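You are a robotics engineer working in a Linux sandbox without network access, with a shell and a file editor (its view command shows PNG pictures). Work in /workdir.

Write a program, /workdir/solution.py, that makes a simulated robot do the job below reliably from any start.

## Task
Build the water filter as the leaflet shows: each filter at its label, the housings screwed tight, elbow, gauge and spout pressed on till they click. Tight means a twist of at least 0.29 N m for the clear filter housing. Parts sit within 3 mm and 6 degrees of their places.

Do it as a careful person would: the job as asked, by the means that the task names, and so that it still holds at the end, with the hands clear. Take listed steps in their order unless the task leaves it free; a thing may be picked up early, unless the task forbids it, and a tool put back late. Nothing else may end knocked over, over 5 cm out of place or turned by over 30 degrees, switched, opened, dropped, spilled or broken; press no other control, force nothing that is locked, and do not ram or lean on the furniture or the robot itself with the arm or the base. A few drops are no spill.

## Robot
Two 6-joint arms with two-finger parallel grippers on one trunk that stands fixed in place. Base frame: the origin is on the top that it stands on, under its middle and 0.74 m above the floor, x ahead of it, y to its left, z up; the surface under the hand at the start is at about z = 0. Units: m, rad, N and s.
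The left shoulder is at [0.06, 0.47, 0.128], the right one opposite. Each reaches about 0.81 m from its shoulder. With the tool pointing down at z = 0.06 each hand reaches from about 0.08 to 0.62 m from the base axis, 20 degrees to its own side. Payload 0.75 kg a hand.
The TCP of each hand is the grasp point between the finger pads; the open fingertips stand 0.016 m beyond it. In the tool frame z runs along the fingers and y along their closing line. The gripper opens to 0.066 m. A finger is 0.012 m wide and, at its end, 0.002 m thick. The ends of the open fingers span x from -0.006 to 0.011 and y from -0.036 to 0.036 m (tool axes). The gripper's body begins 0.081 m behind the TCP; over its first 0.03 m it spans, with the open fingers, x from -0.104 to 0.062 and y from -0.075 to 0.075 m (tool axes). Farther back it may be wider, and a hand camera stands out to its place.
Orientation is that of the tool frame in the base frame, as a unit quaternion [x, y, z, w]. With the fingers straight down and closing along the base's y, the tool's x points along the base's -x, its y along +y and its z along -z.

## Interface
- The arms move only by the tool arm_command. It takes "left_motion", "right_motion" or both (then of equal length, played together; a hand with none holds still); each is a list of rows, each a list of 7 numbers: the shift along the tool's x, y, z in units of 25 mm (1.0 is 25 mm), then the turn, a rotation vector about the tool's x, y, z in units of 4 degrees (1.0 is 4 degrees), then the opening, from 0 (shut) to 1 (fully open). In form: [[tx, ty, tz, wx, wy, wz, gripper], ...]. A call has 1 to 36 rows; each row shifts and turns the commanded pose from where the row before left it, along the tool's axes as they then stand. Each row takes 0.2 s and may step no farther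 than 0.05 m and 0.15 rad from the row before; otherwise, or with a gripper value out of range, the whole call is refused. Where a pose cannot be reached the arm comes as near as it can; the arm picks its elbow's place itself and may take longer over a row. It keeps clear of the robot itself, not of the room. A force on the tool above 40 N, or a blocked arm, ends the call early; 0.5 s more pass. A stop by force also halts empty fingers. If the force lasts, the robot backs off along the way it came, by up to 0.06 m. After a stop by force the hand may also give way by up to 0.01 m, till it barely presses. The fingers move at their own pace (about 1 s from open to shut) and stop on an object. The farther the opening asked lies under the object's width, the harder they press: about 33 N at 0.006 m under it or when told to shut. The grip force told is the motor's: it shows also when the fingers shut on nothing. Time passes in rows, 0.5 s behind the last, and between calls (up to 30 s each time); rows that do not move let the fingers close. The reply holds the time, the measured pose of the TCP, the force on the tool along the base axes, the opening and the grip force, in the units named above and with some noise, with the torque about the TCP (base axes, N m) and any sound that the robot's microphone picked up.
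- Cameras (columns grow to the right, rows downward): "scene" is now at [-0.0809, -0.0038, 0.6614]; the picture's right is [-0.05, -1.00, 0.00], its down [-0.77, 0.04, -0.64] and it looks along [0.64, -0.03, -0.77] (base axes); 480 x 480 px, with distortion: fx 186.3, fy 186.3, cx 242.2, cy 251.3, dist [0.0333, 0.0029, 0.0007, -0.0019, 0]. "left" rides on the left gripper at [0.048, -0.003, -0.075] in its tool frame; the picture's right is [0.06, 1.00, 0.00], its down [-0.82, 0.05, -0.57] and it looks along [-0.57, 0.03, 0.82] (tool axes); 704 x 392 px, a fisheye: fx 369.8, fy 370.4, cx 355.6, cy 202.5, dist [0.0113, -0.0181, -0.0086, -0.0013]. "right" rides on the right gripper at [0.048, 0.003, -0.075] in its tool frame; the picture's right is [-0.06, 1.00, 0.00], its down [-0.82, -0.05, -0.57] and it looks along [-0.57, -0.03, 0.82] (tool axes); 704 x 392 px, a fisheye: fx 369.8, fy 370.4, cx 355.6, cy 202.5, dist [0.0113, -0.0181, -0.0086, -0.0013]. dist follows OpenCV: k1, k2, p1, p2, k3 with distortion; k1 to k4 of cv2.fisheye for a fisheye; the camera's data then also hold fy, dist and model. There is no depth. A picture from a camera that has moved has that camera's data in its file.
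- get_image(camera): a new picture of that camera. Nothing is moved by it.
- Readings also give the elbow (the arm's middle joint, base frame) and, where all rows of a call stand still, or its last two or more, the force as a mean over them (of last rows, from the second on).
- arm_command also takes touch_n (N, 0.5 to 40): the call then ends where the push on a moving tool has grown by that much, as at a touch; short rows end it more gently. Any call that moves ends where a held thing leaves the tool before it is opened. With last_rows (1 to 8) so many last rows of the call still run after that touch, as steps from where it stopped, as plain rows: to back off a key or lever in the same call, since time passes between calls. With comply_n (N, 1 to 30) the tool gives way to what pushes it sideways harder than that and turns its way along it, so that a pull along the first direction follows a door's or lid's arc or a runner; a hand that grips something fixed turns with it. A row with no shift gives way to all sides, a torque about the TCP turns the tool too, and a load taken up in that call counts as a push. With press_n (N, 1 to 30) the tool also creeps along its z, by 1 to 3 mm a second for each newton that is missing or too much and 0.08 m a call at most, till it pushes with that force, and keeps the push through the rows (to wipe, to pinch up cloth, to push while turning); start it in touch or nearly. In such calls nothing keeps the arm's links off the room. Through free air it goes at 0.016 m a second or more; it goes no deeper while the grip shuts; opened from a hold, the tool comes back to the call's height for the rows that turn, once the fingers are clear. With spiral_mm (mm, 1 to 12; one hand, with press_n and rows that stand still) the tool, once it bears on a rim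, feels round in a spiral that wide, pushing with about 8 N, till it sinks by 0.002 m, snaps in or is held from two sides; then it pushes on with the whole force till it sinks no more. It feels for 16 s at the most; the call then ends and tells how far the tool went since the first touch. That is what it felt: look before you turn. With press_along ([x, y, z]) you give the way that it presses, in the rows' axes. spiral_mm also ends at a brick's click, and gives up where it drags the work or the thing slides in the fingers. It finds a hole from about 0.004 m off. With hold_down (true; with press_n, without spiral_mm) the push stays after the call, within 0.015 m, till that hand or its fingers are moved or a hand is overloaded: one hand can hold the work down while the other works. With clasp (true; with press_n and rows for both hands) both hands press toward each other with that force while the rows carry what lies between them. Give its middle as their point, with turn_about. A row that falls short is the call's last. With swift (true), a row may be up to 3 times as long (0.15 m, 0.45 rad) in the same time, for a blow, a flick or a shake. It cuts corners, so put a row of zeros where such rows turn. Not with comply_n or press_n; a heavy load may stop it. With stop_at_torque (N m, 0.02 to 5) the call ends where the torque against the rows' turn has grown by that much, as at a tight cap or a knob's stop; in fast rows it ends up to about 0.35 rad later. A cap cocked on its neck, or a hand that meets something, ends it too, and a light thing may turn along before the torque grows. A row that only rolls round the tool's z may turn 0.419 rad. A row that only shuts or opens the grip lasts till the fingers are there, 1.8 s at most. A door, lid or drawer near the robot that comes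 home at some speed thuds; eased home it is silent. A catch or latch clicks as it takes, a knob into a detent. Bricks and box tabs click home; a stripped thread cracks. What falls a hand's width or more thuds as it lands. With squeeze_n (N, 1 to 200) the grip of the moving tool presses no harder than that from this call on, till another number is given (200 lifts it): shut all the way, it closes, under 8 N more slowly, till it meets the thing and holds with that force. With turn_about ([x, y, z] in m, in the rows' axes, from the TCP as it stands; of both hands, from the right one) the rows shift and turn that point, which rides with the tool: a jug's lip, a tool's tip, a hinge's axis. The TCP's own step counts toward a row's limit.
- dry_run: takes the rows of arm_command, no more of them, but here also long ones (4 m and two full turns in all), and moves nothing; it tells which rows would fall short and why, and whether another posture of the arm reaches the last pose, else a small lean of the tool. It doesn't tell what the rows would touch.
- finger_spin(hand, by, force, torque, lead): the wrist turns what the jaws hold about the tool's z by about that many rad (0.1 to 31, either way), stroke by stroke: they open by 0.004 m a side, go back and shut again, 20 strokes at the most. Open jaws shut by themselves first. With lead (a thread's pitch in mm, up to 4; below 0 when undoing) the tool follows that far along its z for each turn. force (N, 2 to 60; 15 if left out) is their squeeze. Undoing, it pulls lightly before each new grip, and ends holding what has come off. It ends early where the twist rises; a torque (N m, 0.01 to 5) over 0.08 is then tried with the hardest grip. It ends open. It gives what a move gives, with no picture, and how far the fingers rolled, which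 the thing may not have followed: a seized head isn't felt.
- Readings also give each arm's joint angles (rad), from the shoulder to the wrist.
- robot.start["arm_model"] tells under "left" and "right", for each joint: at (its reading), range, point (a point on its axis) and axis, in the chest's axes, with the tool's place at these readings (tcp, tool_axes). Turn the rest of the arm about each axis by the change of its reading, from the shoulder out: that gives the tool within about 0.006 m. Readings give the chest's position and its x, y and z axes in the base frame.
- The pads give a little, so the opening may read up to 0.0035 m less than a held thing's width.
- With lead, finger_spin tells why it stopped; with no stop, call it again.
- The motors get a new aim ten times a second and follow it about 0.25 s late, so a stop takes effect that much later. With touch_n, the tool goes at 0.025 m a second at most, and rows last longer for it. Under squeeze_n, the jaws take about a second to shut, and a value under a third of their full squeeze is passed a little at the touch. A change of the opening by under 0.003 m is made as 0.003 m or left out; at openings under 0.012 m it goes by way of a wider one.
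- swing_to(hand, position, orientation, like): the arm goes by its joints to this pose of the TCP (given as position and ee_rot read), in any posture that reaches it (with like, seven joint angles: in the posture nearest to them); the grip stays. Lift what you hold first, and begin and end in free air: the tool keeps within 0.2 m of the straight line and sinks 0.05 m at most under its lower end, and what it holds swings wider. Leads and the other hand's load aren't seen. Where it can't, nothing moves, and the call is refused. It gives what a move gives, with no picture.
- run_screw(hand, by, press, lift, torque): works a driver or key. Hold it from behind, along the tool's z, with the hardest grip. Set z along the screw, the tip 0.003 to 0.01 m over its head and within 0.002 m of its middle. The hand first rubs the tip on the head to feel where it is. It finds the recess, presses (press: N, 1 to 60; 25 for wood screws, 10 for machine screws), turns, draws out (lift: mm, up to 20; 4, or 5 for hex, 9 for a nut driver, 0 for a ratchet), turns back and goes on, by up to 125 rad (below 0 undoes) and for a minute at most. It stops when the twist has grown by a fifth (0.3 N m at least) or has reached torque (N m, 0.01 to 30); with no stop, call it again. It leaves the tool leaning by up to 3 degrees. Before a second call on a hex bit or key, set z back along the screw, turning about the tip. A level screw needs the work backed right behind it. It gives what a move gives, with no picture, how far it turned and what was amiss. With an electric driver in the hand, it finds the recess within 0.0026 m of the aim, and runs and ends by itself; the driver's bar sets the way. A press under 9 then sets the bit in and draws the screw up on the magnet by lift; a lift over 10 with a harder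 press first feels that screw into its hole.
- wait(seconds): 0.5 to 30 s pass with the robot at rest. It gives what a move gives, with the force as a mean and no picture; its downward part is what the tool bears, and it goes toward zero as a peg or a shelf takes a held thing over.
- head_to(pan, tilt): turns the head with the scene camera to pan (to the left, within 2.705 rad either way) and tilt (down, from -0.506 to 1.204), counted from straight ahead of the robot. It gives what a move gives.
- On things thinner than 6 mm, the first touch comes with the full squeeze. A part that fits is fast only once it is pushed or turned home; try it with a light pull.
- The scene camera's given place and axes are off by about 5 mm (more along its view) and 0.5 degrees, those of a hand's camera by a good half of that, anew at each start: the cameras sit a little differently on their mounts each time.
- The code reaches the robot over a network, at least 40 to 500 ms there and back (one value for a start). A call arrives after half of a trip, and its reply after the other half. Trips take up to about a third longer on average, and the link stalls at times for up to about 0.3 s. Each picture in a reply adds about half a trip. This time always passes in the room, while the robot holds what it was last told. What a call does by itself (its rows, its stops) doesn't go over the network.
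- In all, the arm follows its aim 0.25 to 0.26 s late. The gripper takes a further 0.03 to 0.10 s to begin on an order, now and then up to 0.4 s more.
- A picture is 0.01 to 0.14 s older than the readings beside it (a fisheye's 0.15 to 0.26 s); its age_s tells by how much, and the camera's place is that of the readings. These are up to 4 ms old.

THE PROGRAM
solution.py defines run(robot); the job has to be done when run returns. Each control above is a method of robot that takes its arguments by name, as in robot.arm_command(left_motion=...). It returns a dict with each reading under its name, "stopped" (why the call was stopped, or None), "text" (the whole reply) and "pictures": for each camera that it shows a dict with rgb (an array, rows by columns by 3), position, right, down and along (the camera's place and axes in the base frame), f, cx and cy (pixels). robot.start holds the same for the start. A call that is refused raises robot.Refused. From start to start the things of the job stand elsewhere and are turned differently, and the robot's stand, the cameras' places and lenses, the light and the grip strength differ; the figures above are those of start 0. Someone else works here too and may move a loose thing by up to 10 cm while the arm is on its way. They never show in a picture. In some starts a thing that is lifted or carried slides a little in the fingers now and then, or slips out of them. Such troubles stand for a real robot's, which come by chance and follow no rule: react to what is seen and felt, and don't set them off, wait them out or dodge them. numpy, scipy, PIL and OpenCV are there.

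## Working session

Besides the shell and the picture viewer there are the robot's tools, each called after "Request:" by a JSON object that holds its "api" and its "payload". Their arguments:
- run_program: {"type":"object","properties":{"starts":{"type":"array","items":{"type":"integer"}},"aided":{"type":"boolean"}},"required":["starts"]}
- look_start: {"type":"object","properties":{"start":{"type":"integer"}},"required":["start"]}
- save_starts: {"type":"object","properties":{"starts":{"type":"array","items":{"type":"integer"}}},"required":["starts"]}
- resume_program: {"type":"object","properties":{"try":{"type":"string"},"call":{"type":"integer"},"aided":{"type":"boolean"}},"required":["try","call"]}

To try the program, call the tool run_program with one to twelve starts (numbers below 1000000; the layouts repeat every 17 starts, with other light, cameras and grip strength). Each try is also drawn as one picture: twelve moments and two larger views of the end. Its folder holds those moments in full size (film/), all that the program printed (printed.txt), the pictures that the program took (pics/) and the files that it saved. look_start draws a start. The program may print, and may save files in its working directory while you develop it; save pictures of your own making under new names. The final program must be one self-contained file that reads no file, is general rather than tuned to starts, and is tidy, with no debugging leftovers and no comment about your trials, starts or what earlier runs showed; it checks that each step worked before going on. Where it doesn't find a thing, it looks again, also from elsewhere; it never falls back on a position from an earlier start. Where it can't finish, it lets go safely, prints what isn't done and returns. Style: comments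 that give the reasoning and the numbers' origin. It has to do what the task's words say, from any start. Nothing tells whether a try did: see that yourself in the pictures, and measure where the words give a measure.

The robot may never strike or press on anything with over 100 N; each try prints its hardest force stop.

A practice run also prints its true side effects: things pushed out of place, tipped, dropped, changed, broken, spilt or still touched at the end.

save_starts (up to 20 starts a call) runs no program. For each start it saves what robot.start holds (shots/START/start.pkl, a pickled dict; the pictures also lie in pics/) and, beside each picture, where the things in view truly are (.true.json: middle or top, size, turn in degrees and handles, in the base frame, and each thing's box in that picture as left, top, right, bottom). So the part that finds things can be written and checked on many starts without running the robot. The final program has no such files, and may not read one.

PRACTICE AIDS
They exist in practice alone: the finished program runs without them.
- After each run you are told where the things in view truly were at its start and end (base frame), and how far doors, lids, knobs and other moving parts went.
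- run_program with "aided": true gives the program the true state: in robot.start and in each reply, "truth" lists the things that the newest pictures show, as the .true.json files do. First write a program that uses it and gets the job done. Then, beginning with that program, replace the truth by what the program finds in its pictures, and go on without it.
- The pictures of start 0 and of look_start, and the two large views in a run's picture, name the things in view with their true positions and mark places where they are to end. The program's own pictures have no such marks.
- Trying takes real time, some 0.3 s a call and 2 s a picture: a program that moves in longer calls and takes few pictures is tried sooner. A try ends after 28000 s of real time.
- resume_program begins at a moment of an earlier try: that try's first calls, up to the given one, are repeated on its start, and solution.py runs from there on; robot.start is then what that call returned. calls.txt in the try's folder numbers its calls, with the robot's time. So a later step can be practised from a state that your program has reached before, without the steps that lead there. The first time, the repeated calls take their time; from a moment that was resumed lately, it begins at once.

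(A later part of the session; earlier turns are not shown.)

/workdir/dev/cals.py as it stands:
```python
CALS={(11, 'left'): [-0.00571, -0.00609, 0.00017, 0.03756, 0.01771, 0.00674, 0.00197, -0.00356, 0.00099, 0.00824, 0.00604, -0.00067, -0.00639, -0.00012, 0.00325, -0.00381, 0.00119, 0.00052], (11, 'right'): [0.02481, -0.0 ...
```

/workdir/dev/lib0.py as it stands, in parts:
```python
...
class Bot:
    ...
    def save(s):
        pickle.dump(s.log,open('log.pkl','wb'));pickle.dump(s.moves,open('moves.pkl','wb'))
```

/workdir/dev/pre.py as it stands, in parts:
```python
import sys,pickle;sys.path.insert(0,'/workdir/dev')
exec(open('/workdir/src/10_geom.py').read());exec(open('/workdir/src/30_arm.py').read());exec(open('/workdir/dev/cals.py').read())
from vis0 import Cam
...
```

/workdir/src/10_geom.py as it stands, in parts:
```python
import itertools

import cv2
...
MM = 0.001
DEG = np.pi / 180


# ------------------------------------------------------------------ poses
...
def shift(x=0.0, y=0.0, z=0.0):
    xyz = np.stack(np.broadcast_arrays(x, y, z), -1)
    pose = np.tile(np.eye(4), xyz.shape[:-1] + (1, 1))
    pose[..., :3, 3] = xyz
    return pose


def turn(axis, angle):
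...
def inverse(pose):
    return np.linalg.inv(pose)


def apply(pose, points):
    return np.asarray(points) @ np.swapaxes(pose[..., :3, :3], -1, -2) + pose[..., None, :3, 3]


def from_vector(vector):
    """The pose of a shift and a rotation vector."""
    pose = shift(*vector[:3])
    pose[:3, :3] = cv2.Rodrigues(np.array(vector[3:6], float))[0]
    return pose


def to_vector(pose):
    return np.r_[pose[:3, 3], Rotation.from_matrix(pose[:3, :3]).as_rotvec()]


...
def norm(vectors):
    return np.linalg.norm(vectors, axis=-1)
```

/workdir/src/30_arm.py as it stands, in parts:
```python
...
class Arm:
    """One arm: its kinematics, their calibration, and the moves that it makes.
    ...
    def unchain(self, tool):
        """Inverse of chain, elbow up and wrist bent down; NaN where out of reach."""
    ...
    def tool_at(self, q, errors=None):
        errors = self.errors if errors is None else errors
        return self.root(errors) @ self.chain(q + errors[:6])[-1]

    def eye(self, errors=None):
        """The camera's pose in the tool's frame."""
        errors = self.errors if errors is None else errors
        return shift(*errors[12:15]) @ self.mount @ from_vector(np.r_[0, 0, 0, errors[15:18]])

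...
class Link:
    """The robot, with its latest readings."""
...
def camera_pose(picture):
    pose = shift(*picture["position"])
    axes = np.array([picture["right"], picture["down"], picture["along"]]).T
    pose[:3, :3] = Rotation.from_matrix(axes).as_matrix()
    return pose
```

View /tmp/a.png

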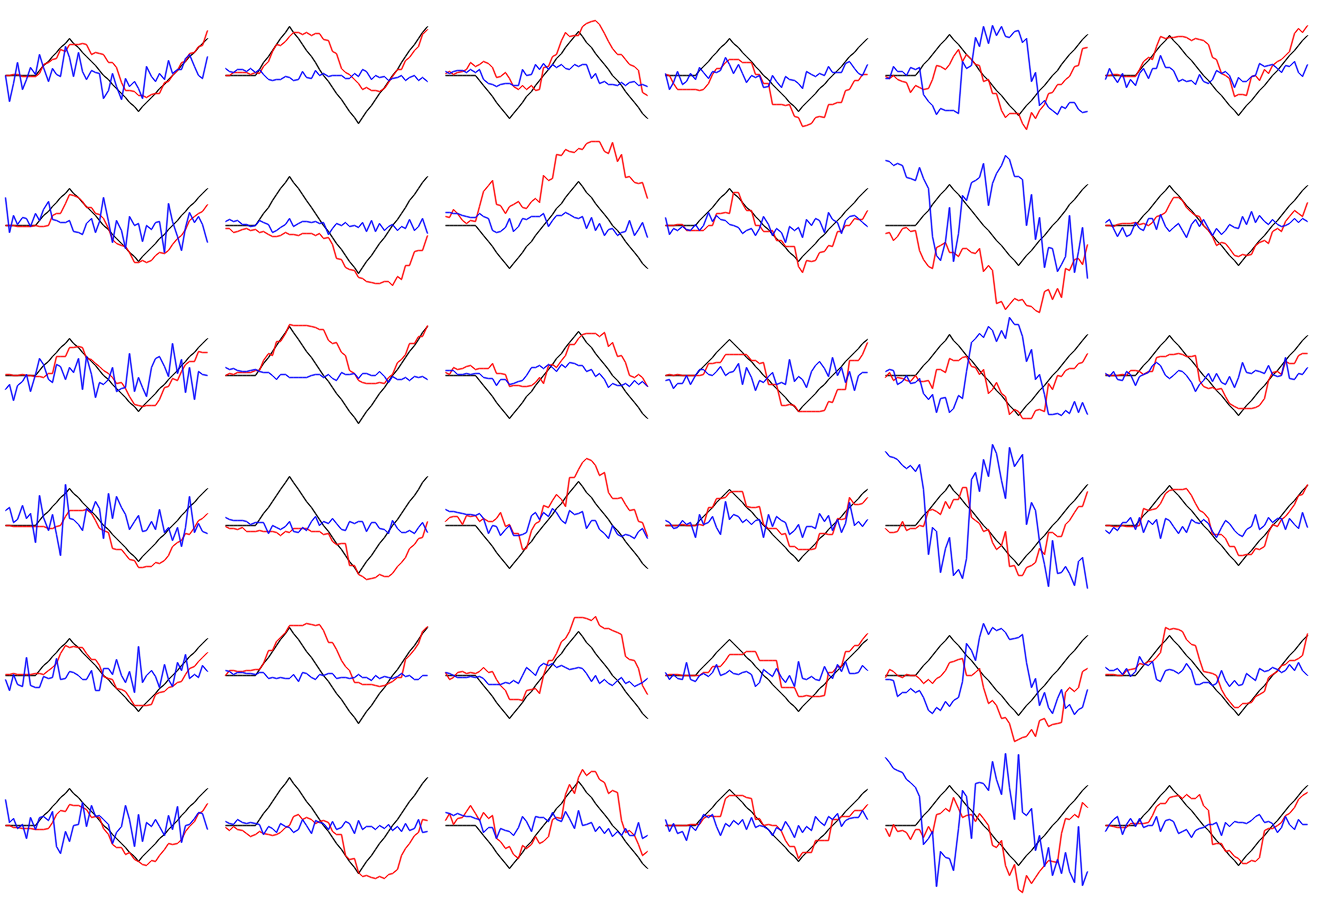

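```bash
cd /workdir; cat > src/20_shapes.py <<'E'
# ------------------------------------------------------------------ shapes
# Sizes are given in mm; they were measured in close pictures of the parts and of the gripper.
# Each thing has its origin in the middle of its foot and z along its axis.

# How the inside of an edge differs from its outside, as weights on log(red, green, blue).
# Such ratios don't change with exposure or colour cast.
BLUE, RED, ANY = np.array([-1.0, 0, 1]), np.array([1.0, -1, 0]), np.zeros(3)
LIGHT, DARK = np.ones(3) / 3, -np.ones(3) / 3


def edge(points, along, outward, fan, contrast, radius=0.0):
    """Samples of an edge, one a row. It is an outline where the line of sight grazes its
    rounding (radius) at a normal that lies within fan degrees of outward."""
    rows = np.zeros((len(points), 14))
    rows[:, 0:3], rows[:, 3:6], rows[:, 6:9] = np.array(points) * MM, along, outward
    rows[:, 9], rows[:, 10], rows[:, 11:] = radius * MM, np.cos(fan * DEG), contrast
    return rows


def rim(radius, z, face, contrast, count=24, rounding=0.0):
    """A top (face 1), bottom (-1) or painted (0) circle; a radius below 0 makes it a hole's."""
    angle = (np.arange(count) + 0.5) * 2 * np.pi / count
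    radial = np.c_[np.cos(angle), np.sin(angle), 0 * angle]
    return edge(radial * (radius - rounding) + [0, 0, z - face * rounding], np.cross(UP, radial),
                unit(radial + face * UP), 45 if face else 90, contrast, rounding)


def tube(points, radius, contrast):
    along = unit(np.gradient(np.array(points, float), axis=0))
    return np.vstack([edge(points, side * along, 0, 180, contrast, radius) for side in (1, -1)])


def wall(radius, low, high, contrast, count=4):
    return tube(np.linspace([0, 0, low], [0, 0, high], count), radius, contrast)


def border(corners, face, contrast, step, rounding=0.0):
    """The sides of a polygon whose corners run anticlockwise as seen from above."""
    sides = []
    for start, end in zip(np.array(corners, float), np.roll(corners, -1, 0)):
        outward = unit(np.cross(end - start, UP))
        points = np.linspace(start, end, int(norm(end - start) / step) + 2)[1:-1]
        sides.append(edge(points - rounding * (outward + UP), unit(end - start),
                          unit(outward + face * UP), 45 if face else 90, contrast, rounding))
    return np.vstack(sides)


def oblong(x, y, half_x, half_y, z):
    return [(x + i * half_x, y + j * half_y, z) for i, j in ((-1, -1), (1, -1), (1, 1), (-1, 1))]


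def put(pose, rows):
    rows = rows.copy()
    rows[:, :9] = (rows[:, :9].reshape(-1, 3) @ pose[:3, :3].T).reshape(-1, 9)
    rows[:, :3] += pose[:3, 3]
    return rows


def box(x, y, z, pose=np.eye(4)):
    """A solid is a pose and (half sizes, radius of its upright corners)."""
    spans = np.array([x, y, z]) * MM
    return pose @ shift(*spans.mean(1)), np.r_[np.ptp(spans, axis=1) / 2, 0]


def rod(start, end, radius):
    start, end = np.array(start) * MM, np.array(end) * MM
    x, y, z = unit(end - start)
    pose = shift(*(start + end) / 2) @ turn("z", np.arctan2(y, x)) @ turn("y", np.arccos(z))
    return pose, np.array([radius * MM, radius * MM, norm(end - start) / 2, radius * MM])


def post(radius, low, high, x=0.0, y=0.0):
    return rod((x, y, low), (x, y, high), radius)


def distance(points, solids, within=0.06):
    """Signed distance from each point to the nearest solid, cut off at within."""
    flat = points.reshape(-1, 3)
    nearest = np.full(len(flat), within)
    for pose, size in solids:
        over = np.abs((flat - pose[:3, 3]) @ pose[:3, :3]) - size[:3]
        near = np.flatnonzero((over[:, 0] < within) & (over[:, 1] < within) & (over[:, 2] < within))
        if len(near):
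            x, y, z = over[near].T
            side = corner_distance(x + size[3], y + size[3]) - size[3]
            nearest[near] = np.minimum(nearest[near], corner_distance(side, z))
    return nearest.reshape(points.shape[:-1])


def corner_distance(a, b):
    return np.hypot(np.maximum(a, 0), np.maximum(b, 0)) + np.minimum(np.maximum(a, b), 0)


def skin(solids, step=12 * MM):
    """Points on the surfaces of solids."""
    points = []
    for pose, size in solids:
        grid = lattice(*[np.linspace(-1, 1, int(2 * half / step) + 2) for half in size[:3]])
        grid = grid[np.abs(grid).max(1) == 1]
        if size[3]:
            grid[:, :2] *= (np.abs(grid[:, :2]).max(1) / (norm(grid[:, :2]) + 1e-9))[:, None]
        points.append(apply(pose, grid * size[:3]))
    return np.vstack(points)


class Kind:
    """What a sort of thing looks like, what room it takes, and where it may be pinched.

    core: the edges that are the same however it is turned; rest: the others.
    pinches: (point between the pads, azimuth of the hand in degrees, width there).
    """

    def __init__(self, core, rest, solids, pinches=(), tilts=(0, 15, 30, 45), opaque=None):
        self.core = np.vstack(core) if core else None
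        self.edges = np.vstack(core + rest)
        self.round = not rest
        self.solids = solids
        self.opaque = solids if opaque is None else opaque
        self.pinches, self.tilts = pinches, tilts
        self.skin = skin(solids) if pinches else None
        self.height = self.edges[:, 2].max()


PLATE, SOCKET, PIN, NIPPLE = 34, 52, 68, 48            # heights on the base, from the table
SOCKETS = [(-90, 0), (0, 0), (90, 0)]                  # its origin is under the middle socket
LABELS = [(-121, -49), (-31, -49), (59, -49)]          # the coloured squares
NIPPLES = [(-170, 18), (-170, -32), (170, 0)]          # IN, GAUGE, OUT
ALL_ROUND = range(0, 360, 15)


def stud(x, y, radius, top, count):
    return put(shift(x * MM, y * MM), np.vstack([
        rim(radius, top, 1, BLUE, count, 1.5), rim(radius, PLATE, -1, BLUE, count),
        wall(radius, PLATE + 6, top - 3, BLUE, 3)]))


BASE = Kind(
    [stud(0, 0, 23.2, SOCKET, 32)],
    [stud(x, y, 23.2, SOCKET, 32) for x, y in SOCKETS[::2]]
    + [stud(x, y, 5, NIPPLE, 10) for x, y in NIPPLES]
    + [border(oblong(x, y, 7.3, 7.3, PLATE), 0, DARK, 3.5) for x, y in LABELS]
    + [border(oblong(0, -12, 200, 55, PLATE), 1, BLUE, 12, 4)],
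    [box((-200, 200), (-67, 43), (0, PLATE))]
    + [post(radius, PLATE, top, x, y) for x, y in SOCKETS for radius, top in ((23, SOCKET), (6, PIN))]
    + [post(5, PLATE, NIPPLE, x, y) for x, y in NIPPLES])

RING = Kind(
    [rim(radius, z, face, DARK, 24, 1) for radius in (28.5, -24) for z, face in ((4, 1), (0, -1))],
    [], [post(28.5, 0, 4)],
    [((-26.25 * np.sin(a * DEG), 26.25 * np.cos(a * DEG), 2), a + flip, 4.5)
     for flip in (0, 180) for a in ALL_ROUND])

FILTER = Kind(
    [rim(19, 100, 1, LIGHT, 32, 1), rim(7, 99, 0, DARK, 16), wall(18.5, 8, 92, ANY, 10),
     rim(19, 0, -1, ANY, 24, 1)],
    [], [post(19, 0, 100)], [((0, 0, 80), a, 37) for a in ALL_ROUND])

HOUSING = Kind(
    [rim(28.5, 22, 1, BLUE, 32), rim(28.5, 0, -1, BLUE, 40), wall(28.5, 3, 19, BLUE),
     wall(27, 35, 112, ANY, 8), rim(27, 122, 1, ANY, 24, 5)],
    [], [post(28.5, 0, 22), post(27, 22, 122)], [((0, 0, 100), a, 54) for a in ALL_ROUND],
    opaque=[post(28.5, 0, 22)])

ELBOW_ARM = shift(z=26.5 * MM) @ turn("y", -np.pi / 2)
ELBOW = Kind(
    [rim(8.5, 36, 1, LIGHT, 16, 2), rim(10.5, 0, -1, LIGHT, 20), wall(10.5, 3, 15, LIGHT, 3),
     rim(10.5, 18, 1, LIGHT, 20, 1)],
    [put(ELBOW_ARM, np.vstack([wall(7.5, 11, 22, LIGHT, 6), rim(6, 27, 1, BLUE, 20),
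                               wall(6, 25, 26, BLUE, 2)]))],
    [post(10.5, 0, 18), post(8.5, 18, 36), rod((0, 0, 26.5), (-27, 0, 26.5), 7)],
    [((0, 0, 28), a, 17) for a in (0, 180)] + [((-9.25, 0, 27), a, 35.5) for a in (90, 270)])

DIAL = [turn("z", (225 - 27 * k) * DEG) for k in range(11)]        # the needle rests on the first
GAUGE = Kind(
    [rim(18.5, 35.5, 0, LIGHT, 28), rim(2, 36, 0, DARK, 8), rim(20, 24, -1, ANY, 20),
     wall(10, 3, 18, ANY), rim(10, 0, -1, ANY, 12)],
    [put(DIAL[0], border(oblong(9, 0, 6, 0.5, 36), 0, RED, 1.6))]
    + [put(tick, border(oblong(15.5, 0, 1.5, 0.4, 35.5), 0, DARK, 2)) for tick in DIAL[1:]],
    [post(10, 0, 24), post(20, 24, 36)], [((0, 0, 29), a, 39) for a in ALL_ROUND])

NECK = [(0, -35 + 35 * np.cos(a), 151 + 35 * np.sin(a)) for a in np.linspace(0, np.pi, 19)]
NECK += [(0, -70, 145), (0, -70, 139)]
SPOUT = Kind(
    [wall(11, 3, 37, ANY, 6), rim(11, 0, -1, ANY, 16), rim(11, 41, 1, ANY, 16),
     wall(4.2, 50, 80, ANY, 6)],
    [wall(4.2, 88, 144, ANY, 8), tube(NECK, 4.2, ANY)],
    [post(11, 0, 43), post(4.2, 43, 151)] + [rod(a, b, 4.5) for a, b in zip(NECK[::4], NECK[4::4])],
    [((0, 0, z), a, 8) for z in (58, 105) for a in ALL_ROUND], tilts=(55, 65, 75))


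def tray(half_x, half_y, height):
    walls = [box((-half_x, half_x), (y - 2, y + 2), (0, height)) for y in (2 - half_y, half_y - 2)]
    walls += [box((x - 2, x + 2), (-half_y, half_y), (0, height)) for x in (2 - half_x, half_x - 2)]
    return Kind([], [border(oblong(0, 0, half_x, half_y, height / 2), 0, BLUE, 20)], walls)


LEFT_TRAY, RIGHT_TRAY = tray(140, 110, 13), tray(140, 100, 20)

# The leaflet leans back on an easel; its origin is under the middle of the easel.
LEAFLET = Kind(
    [], [border([(-96, -210, 2), (30, -210, 265), (30, 210, 265), (-96, 210, 2)], 0, LIGHT, 25)],
    [box((0, 150), (-215, 215), (0, 297), shift(-0.102) @ turn("y", 25.5 * DEG))])

# The gripper in the tool's frame: rail, camera, side box with its bracket, motor, wrist.
HAND = [box((-20, 21), (-76, 76), (-100, -74)), box((21, 64), (-12, 12), (-93, -72)),
        box((-112, -62), (-24, 24), (-141, -95)), box((-62, -40), (-14, 14), (-135, -110)),
        box((-40, 15), (-25, 25), (-140, -86)), post(42, -232, -140)]
# Sections of a finger: z, then its span in x, and in y counted from its pad outward.
FINGER = np.array([[14.5, -3, 8, 0, 2.5], [-10, -14, 17, 2, 13], [-42, -27, 29, 5, 25],
                   [-74, -21, 21, 5, 25]]) * MM
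TIP = 14.5 * MM                                        # where the fingers end, found by touch


def finger(side, gap):
    """Points on the left (side 1) or right (-1) finger."""
    heights = np.array([14.5, 8, 0, -10, -21, -32, -42, -53, -64, -74]) * MM
    points = []
    for z in heights:
        x0, x1, y0, y1 = [np.interp(-z, -FINGER[:, 0], column) for column in FINGER.T[1:]]
        across = np.linspace(x0, x1, int((x1 - x0) / (14 * MM)) + 2)
        points.append(lattice(across, side * (gap / 2 + np.array([y0, y1])), [z]))
    return np.vstack(points)


class Thing:
    def __init__(self, name, kind, pose=None):
        self.name, self.kind, self.pose = name, kind, pose

    @property
    def place(self):
        return self.pose[:3, 3]

    def solids(self, opaque=False):
        return [(self.pose @ pose, size)
                for pose, size in (self.kind.opaque if opaque else self.kind.solids)]


E
cat > src/25_vision.py <<'E'
# ------------------------------------------------------------------ vision
# Things are found by laying their outlines over the pictures: score() tries many poses
# roughly, fit() draws one of them onto the edges to a fraction of a pixel.

class View:
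    """A picture, with the true pose of its camera."""

    def __init__(self, picture, pose, fingers=()):
        self.pose = pose
        self.focal = np.float32([picture["f"], picture["fy"]])
        self.centre = np.float32([picture["cx"], picture["cy"]])
        self.dist, self.fisheye = np.float32(picture["dist"]), picture["model"] == "fisheye"
        # The offset keeps the grain of nearly black pixels from counting as contrast.
        self.colour = cv2.GaussianBlur(picture["rgb"].astype(np.float32), (0, 0), 0.7) + 12
        self.log = np.log(self.colour)
        self.clear = np.zeros(self.colour.shape[:2], np.uint8)
        self.clear[1:-1, 1:-1] = 1
        for points in fingers:
            cv2.fillConvexPoly(self.clear, cv2.convexHull(self.project(points).astype(np.int32)), 0)
        self.clear = cv2.erode(self.clear, np.ones((7, 7), np.uint8))
        self.screens = []                              # solids of the other arm at that time

    def project(self, points):
        return self.pixels(*np.moveaxis((points - self.pose[:3, 3]) @ self.pose[:3, :3], -1, 0))

    def pixels(self, x, y, z):
        k = self.dist
        if self.fisheye:
            off = np.sqrt(x * x + y * y) + 1e-9
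            angle = np.arctan2(off, z)
            s = np.minimum(angle, 1.2) ** 2
            gain = angle * (1 + s * (k[0] + s * (k[1] + s * (k[2] + s * k[3])))) / off
            x, y = x * gain, y * gain
        else:
            x, y = np.clip([x, y] / np.maximum(z, 1e-3), -3, 3)
            s = x * x + y * y
            gain = 1 + s * (k[0] + s * (k[1] + s * k[4]))
            x, y = (x * gain + 2 * k[2] * x * y + k[3] * (s + 2 * x * x),
                    y * gain + 2 * k[3] * x * y + k[2] * (s + 2 * y * y))
        return np.stack([x * self.focal[0] + self.centre[0], y * self.focal[1] + self.centre[1]], -1)


def sample(image, pixels):
    return cv2.remap(image, np.float32(pixels), None, cv2.INTER_LINEAR)


def outline(edges, poses):
    """For a thing at these poses in a camera's frame: the outline's points, its outward normals,
    its tangents (each coordinate x poses x samples), and which samples are outline at all."""
    edges, poses = np.float32(edges), np.float32(poses)
    turned = np.moveaxis(poses[:, :3, :3], 1, 0)
    centre = turned @ edges[:, 0:3].T + poses[:, :3, 3].T[..., None]
    along, outward = turned @ edges[:, 3:6].T, turned @ edges[:, 6:9].T
    back = along * (centre * along).sum(0) - centre
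    span = np.sqrt((back * back).sum(0)) + 1e-6
    back /= span
    side = along[[1, 2, 0]] * back[[2, 0, 1]] - along[[2, 0, 1]] * back[[1, 2, 0]]
    sine = np.minimum(edges[:, 9] / span, 1)
    normal = back * sine + side * np.copysign(np.sqrt(1 - sine ** 2), (side * outward).sum(0) + 1e-6)
    shows = ((normal * outward).sum(0) > edges[:, 10]) & (sine < 0.8)
    return centre + normal * edges[:, 9], normal, along, shows


def score(edges, poses, views, blur):
    """From -1 to 1: how well the contrasts across the outline, probed blur metres to either
    side, are those expected. Contrast along an edge counts against it."""
    if len(poses) > 1000:
        return np.concatenate([score(edges, poses[k:k + 1000], views, blur)
                               for k in range(0, len(poses), 1000)])
    contrast, unsigned = np.float32(edges[:, 11:]), ~edges[:, 11:].any(1)
    total, count = 0, 0.15 * len(edges)
    for view in views:
        point, normal, along, shows = outline(edges, inverse(view.pose) @ poses)
        at = view.pixels(*point)
        out, on = view.pixels(*point + blur * normal) - at, view.pixels(*point + blur * along) - at
        step = sample(view.log, at - out) - sample(view.log, at + out)
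        answer = np.einsum("psc,sc->ps", step, contrast)
        if unsigned.any():
            drift = sample(view.log, at - on) - sample(view.log, at + on)
            answer = np.where(unsigned, (np.abs(step) - np.abs(drift)) @ np.float32(LIGHT), answer)
        shows &= sample(view.clear, at) > 0
        total = total + (np.clip(answer / 0.25, -1, 1) * shows).sum(1)
        count = count + shows.sum(1)
    return total / count


def best_poses(edges, poses, views, blur, count=1):
    """The best few poses. Of very many, most are first weeded out with a part of the edges."""
    if len(poses) > 1500:
        some = edges[np.linspace(0, len(edges) - 1, min(40, len(edges))).astype(int)]
        poses = poses[np.argsort(-score(some, poses, views, blur))[:600]]
    return poses[np.argsort(-score(edges, poses, views, blur))[:count]]


def in_sight(points, eye, solids):
    """Which of the points no solid hides from the eye."""
    shares = np.r_[0.008, 0.014, 0.022, 0.035, np.arange(0.05, 0.9, 0.04)]
    rays = points[:, None] + (eye - points)[:, None] * shares[:, None]
    return distance(rays, solids, 0.0).min(1) > -1 * MM


def visible_edges(thing, view, others):
    """The samples of the thing's outline that this view should show."""
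    edges = thing.kind.edges
    point, normal, _, shows = outline(edges, (inverse(view.pose) @ thing.pose)[None])
    shows = shows[0] & (sample(view.clear, view.pixels(*point))[0] > 0)
    screens = view.screens + [solid for other in others if other is not thing
                              for solid in other.solids(opaque=True)]
    if not thing.kind.round:
        screens = screens + thing.solids(opaque=True)
    beside = apply(view.pose, (point + 1.2 * MM * normal)[:, 0, shows].T)
    return edges[shows][in_sight(beside, view.pose[:3, 3], screens)]


def find_edges(edges, pose, view, reach):
    """Look up to reach pixels across the outline for the picture's edge. Gives the outline's
    points and normals, its pixels per metre, the edge's offset in pixels, and where one is."""
    point, normal, along, _ = outline(edges, (inverse(view.pose) @ pose)[None])
    at = view.pixels(*point)[0]
    out = (view.pixels(*point + MM * normal)[0] - at) / MM
    on = unit(view.pixels(*point + MM * along)[0] - at)[:, None]
    steps = np.arange(-reach - 2, reach + 2.1, 0.5)
    line = at[:, None] + unit(out)[:, None] * steps[:, None]
    colour = sum(sample(view.colour, line + k * on) for k in (-1.2, 0, 1.2)) / 3
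    slope = norm(colour[:, 5:-3] - colour[:, 3:-5])
    agrees = np.einsum("psc,pc->ps", np.log(colour[:, 1:-7] / colour[:, 7:-1]), edges[:, 11:])
    agrees[~edges[:, 11:].any(1)] = 1
    before, here, after = slope[:, :-2], slope[:, 1:-1], slope[:, 2:]
    steps = steps[5:-5]
    merit = (((here >= before) & (here > after) & (here > 4)) * np.sqrt(here)
             * np.clip(0.5 + agrees[:, 1:-1] / 0.15, 0.25, 1) / (1 + (steps / reach) ** 2))
    best = np.arange(len(edges)), merit.argmax(1)
    bend = np.minimum(before[best] - 2 * here[best] + after[best], -1e-6)
    offset = steps[best[1]] + 0.25 * np.clip((before[best] - after[best]) / bend, -1, 1)
    return (apply(view.pose, point[:, 0].T), normal[:, 0].T @ view.pose[:3, :3].T, norm(out),
            offset, merit[best] > 0)


def spread(across, height, lean, yaw):
    """How far a pose may be off (mm and degrees), as standard deviations in the base's axes."""
    return np.array([across * MM, across * MM, height * MM, lean * DEG, lean * DEG, yaw * DEG])


def nudge(pose, change):
    """Shift a pose, and turn it about its own origin, along the base's axes."""
    return shift(*pose[:3, 3]) @ from_vector(change) @ shift(*-pose[:3, 3]) @ pose


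def fit(spreads, views, others=(), reaches=(8, 5, 3), eye=spread(0.8, 0.8, 0.15, 0.15)):
    """Move the things (the keys of spreads) onto their edges. Each camera may be a little off too.

    Gives the share of the first thing's visible outline that lies on an edge, the covariance of
    all poses (the things', then the cameras'), and the cameras' poses.
    """
    things, views = list(spreads), [copy.copy(view) for view in views]
    bodies = things + views
    stiffness = np.concatenate(list(spreads.values()) + [eye] * len(views)) ** -2.0
    moved = np.zeros(len(stiffness))
    pairs = [(k, len(things) + v, visible_edges(thing, view, others))
             for k, thing in enumerate(things) for v, view in enumerate(views)]
    pairs = [pair for pair in pairs if len(pair[2])]
    if not pairs:
        return 0.0, np.diag(1 / stiffness), [view.pose for view in views]
    first = np.concatenate([np.full(len(edges), k == 0) for k, _, edges in pairs])
    for reach in reaches:
        blocks = []
        for k, v, edges in pairs:
            point, normal, scale, offset, found = find_edges(edges, bodies[k].pose, bodies[v], reach)
            block = np.zeros((len(edges), len(moved)))
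            for index, sign in ((k, 1), (v, -1)):
                lever = np.cross(point - bodies[index].pose[:3, 3], normal)
                block[:, 6 * index:6 * index + 6] = sign * scale[:, None] * np.c_[normal, lever]
            blocks.append((block, offset, found))
        slopes, offset, found = (np.concatenate(column) for column in zip(*blocks))
        change = np.zeros(len(moved))
        for width in np.geomspace(reach, max(reach / 5, 0.7), 5):      # outliers fade out
            weight = found / (1 + ((offset - slopes @ change) / width) ** 2) ** 2
            firmness = slopes.T @ (slopes * weight[:, None]) + np.diag(stiffness)
            change = np.linalg.solve(firmness, slopes.T @ (weight * offset) - stiffness * moved)
        moved += change
        for body, step in zip(bodies, change.reshape(-1, 6)):
            body.pose = nudge(body.pose, step)
    on_edge = found & (np.abs(offset - slopes @ change) < 1.2)
    return on_edge[first].sum() / (first.sum() + 4), np.linalg.inv(firmness), [v.pose for v in views]


E
python3 - <<'E'
s=open('/workdir/src/10_geom.py').read()
s=s.replace("import itertools\n","import copy\nimport itertools\n").replace("DEG = np.pi / 180\n","DEG = np.pi / 180\nUP = np.array([0.0, 0.0, 1.0])\n")
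s+='''def unit(vectors):
    return vectors / (norm(vectors)[..., None] + 1e-12)


def lattice(*axes):
    """All combinations of the values, one a row."""
    return np.stack(np.meshgrid(*axes, indexing="ij"), -1).reshape(-1, len(axes)).astype(float)


'''
open('/workdir/src/10_geom.py','w').write(s)
E
cat > dev/pre2.py <<'E'
import sys,pickle,time,json
for f in('10_geom','20_shapes','25_vision','30_arm'): exec(open(f'/workdir/src/{f}.py').read())
exec(open('/workdir/dev/cals.py').read())
from PIL import Image
np.set_printoptions(precision=2, suppress=True, linewidth=200)
class R_: pass
def arms(st):
    r=R_();r.start=pickle.load(open(f'/workdir/shots/{st}/start.pkl','rb'));A={}
    for h in('left','right'):
        A[h]=Arm(Link(r),h)
        if (st,h) in CALS: A[h].errors=np.array(CALS[st,h]);A[h].errors[8]-=0.002
    return A
def view(A,l):
    h=l[1];p=l[2]['pictures'][h]
    if h=='scene': return View(p,camera_pose(p))
    a=A[h];q=a.unchain(camera_pose(p)@inverse(a.mount));T=a.tool_at(q);g=l[3].get(h+'_finger_gap',0.066) if len(l)>3 and isinstance(l[3],dict) else 0.066
    v=View(p,T@a.eye(),[apply(T,finger(s,g)) for s in(1,-1)]);v.tool=T;v.q=q;v.rgb=p['rgb'];return v
def draw(v,things,others=(),k=3,box=None,size=None):
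    pts=[]
    for t in things:
        e=visible_edges(t,v,others)
        if len(e)==0: continue
        P,N,sc,off,ok=find_edges(e,t.pose,v,3);pts.append(np.c_[v.project(P),ok&(abs(off)<1.2)])
    pts=np.vstack(pts) if pts else np.array([[352,196,0]])
    if box is None:
        p0=pts if len(things)==1 else v.project(apply(things[0].pose,things[0].kind.edges[:,:3]))
        c=(p0[:,:2].min(0)+p0[:,:2].max(0))/2;r=max(np.ptp(p0[:,:2],axis=0).max()/2+12,30);box=(c[0]-r,c[1]-r,c[0]+r,c[1]+r);k=(size or 330)/(2*r)
    im=cv2.warpAffine(np.uint8(np.clip((v.colour-12)*(0.75+0.25*v.clear[...,None])+[0,0,30]*(1-v.clear[...,None]),0,255)),np.array([[k,0,-k*box[0]],[0,k,-k*box[1]]]),(int(round(k*(box[2]-box[0]))),int(round(k*(box[3]-box[1])))),flags=cv2.INTER_CUBIC)
    for u in pts: cv2.circle(im,(int((u[0]-box[0])*k*16),int((u[1]-box[1])*k*16)),20,(0,255,0) if u[2] else (255,0,0),-1,cv2.LINE_AA,4)
    return np.ascontiguousarray(im[::-1,::-1] if v.fisheye else im)
def sheet(ims,cols,out='/tmp/a.png'):
    while len(ims)%cols: ims.append(ims[0]*0)
    Image.fromarray(np.vstack([np.hstack(ims[i:i+cols]) for i in range(0,len(ims),cols)])).save(out)
_L={}
def log(n):
    import glob
    if n not in _L: _L[n]=pickle.load(open(glob.glob(f'/workdir/runs/{n}*/log.pkl')[0],'rb'))
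    return _L[n]
KINDS={'base':BASE,'ring':RING,'sediment':FILTER,'carbon':FILTER,'resin':FILTER,'housing':HOUSING,'elbow':ELBOW,'gauge':GAUGE,'spout':SPOUT,'leaflet':LEAFLET,'tray':LEFT_TRAY}
def truth_thing(t):
    n=[k for k in KINDS if k in t['name']]
    if not n: return None
    n=n[0];K=KINDS[n];R=turn('z',t['yaw']*DEG);h=t['size'][2]
    off={'base':(0,0.012),'elbow':(0.008,0),'spout':(0,0.032)}.get(n,(0,0))
    if n=='spout': R=R@turn('x',t['tilt']*DEG)
    if n in('leaflet','tray'): R=R@turn('z',np.pi/2)
    if n=='tray' and t['size'][0]<0.21: K=RIGHT_TRAY
    T=Thing(n,K,shift(*t['centre'])@R@shift(*off,-h/2));T.tilt=t['tilt'];return T
def truths(l): return [t for t in map(truth_thing,l[2]['truth']) if t]
E
cat > dev/c1.py <<'E'
exec(open('/workdir/dev/pre2.py').read())
A=arms(11);ims=[]
for run,i,n in(('009',0,'ring'),('011',3,'sediment'),('011',7,'sediment'),('011',8,'sediment'),('012',1,'housing'),('012',3,'housing'),('012',7,'housing'),('014',1,'elbow'),('014',8,'elbow'),('014',19,'elbow'),('014',20,'gauge'),('014',27,'gauge'),('015',11,'spout'),('015',15,'spout'),('016',4,'spout'),('009',3,'ring')):
    l=log(run)[i];v=view(A,l);T=truths(l);c=[t for t in T if t.name==n];t=min(c,key=lambda t:norm(v.project(t.place)-[352,120]));p0=t.pose
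    t0=time.time();m,C,(vp,)=fit({t:spread(3,2,1.5,3)},[v],T);v.pose=vp
    print(run,i,n,'%.2f'%m,(t.place-p0[:3,3])*1000,to_vector(inverse(p0)@t.pose)[3:]/DEG,'%.3fs'%(time.time()-t0))
    ims.append(draw(v,[t],T))
sheet(ims,4)
E
python3 dev/c1.py
```

```text
009 0 ring 0.66 [-1.04  0.49  1.12] [-0.39  0.64 -0.01] 0.006s
011 3 sediment 0.79 [ 0.34 -0.41  1.77] [ 0.09 -0.34 -0.  ] 0.019s
011 7 sediment 0.69 [-1.11  0.27  1.02] [-0.61  0.16  0.  ] 0.006s
011 8 sediment 0.76 [-0.24  1.44  0.17] [0.59 0.62 0.  ] 0.007s
012 1 housing 0.57 [-2.75  0.34  0.34] [-0.84  0.11 -0.  ] 0.009s
012 3 housing 0.29 [-1.98  0.78 -0.07] [-0.16  0.28  0.01] 0.008s
012 7 housing 0.70 [ 0.84 -0.25  0.07] [0.53 0.22 0.01] 0.006s
014 1 elbow 0.57 [ 0.65 -1.06  2.85] [ 0.09 -0.58 -0.54] 0.007s
014 8 elbow 0.57 [ 0.8  -1.55  2.28] [-0.18  1.48  0.38] 0.006s
014 19 elbow 0.54 [ 0.45 -1.13  2.04] [ 0.39 -0.49  0.83] 0.006s
014 20 gauge 0.93 [ 1.75 -0.51 -1.35] [-0.31  0.09 -0.18] 0.007s
014 27 gauge 0.86 [-0.89 -0.92 -0.45] [ 0.82 -0.24 -0.33] 0.006s
015 11 spout 0.82 [ 1.73  0.12 -1.16] [-0.07  0.16  0.16] 0.007s
015 15 spout 0.75 [ 2.14  0.65 -0.45] [-0.46  0.52  2.72] 0.007s
016 4 spout 0.43 [-0.39 -0.57 -0.09] [ 0.11  0.4  -0.  ] 0.006s
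009 3 ring 0.58 [-1.06 -0.4   0.83] [-0.    0.49 -0.  ] 0.005s
```

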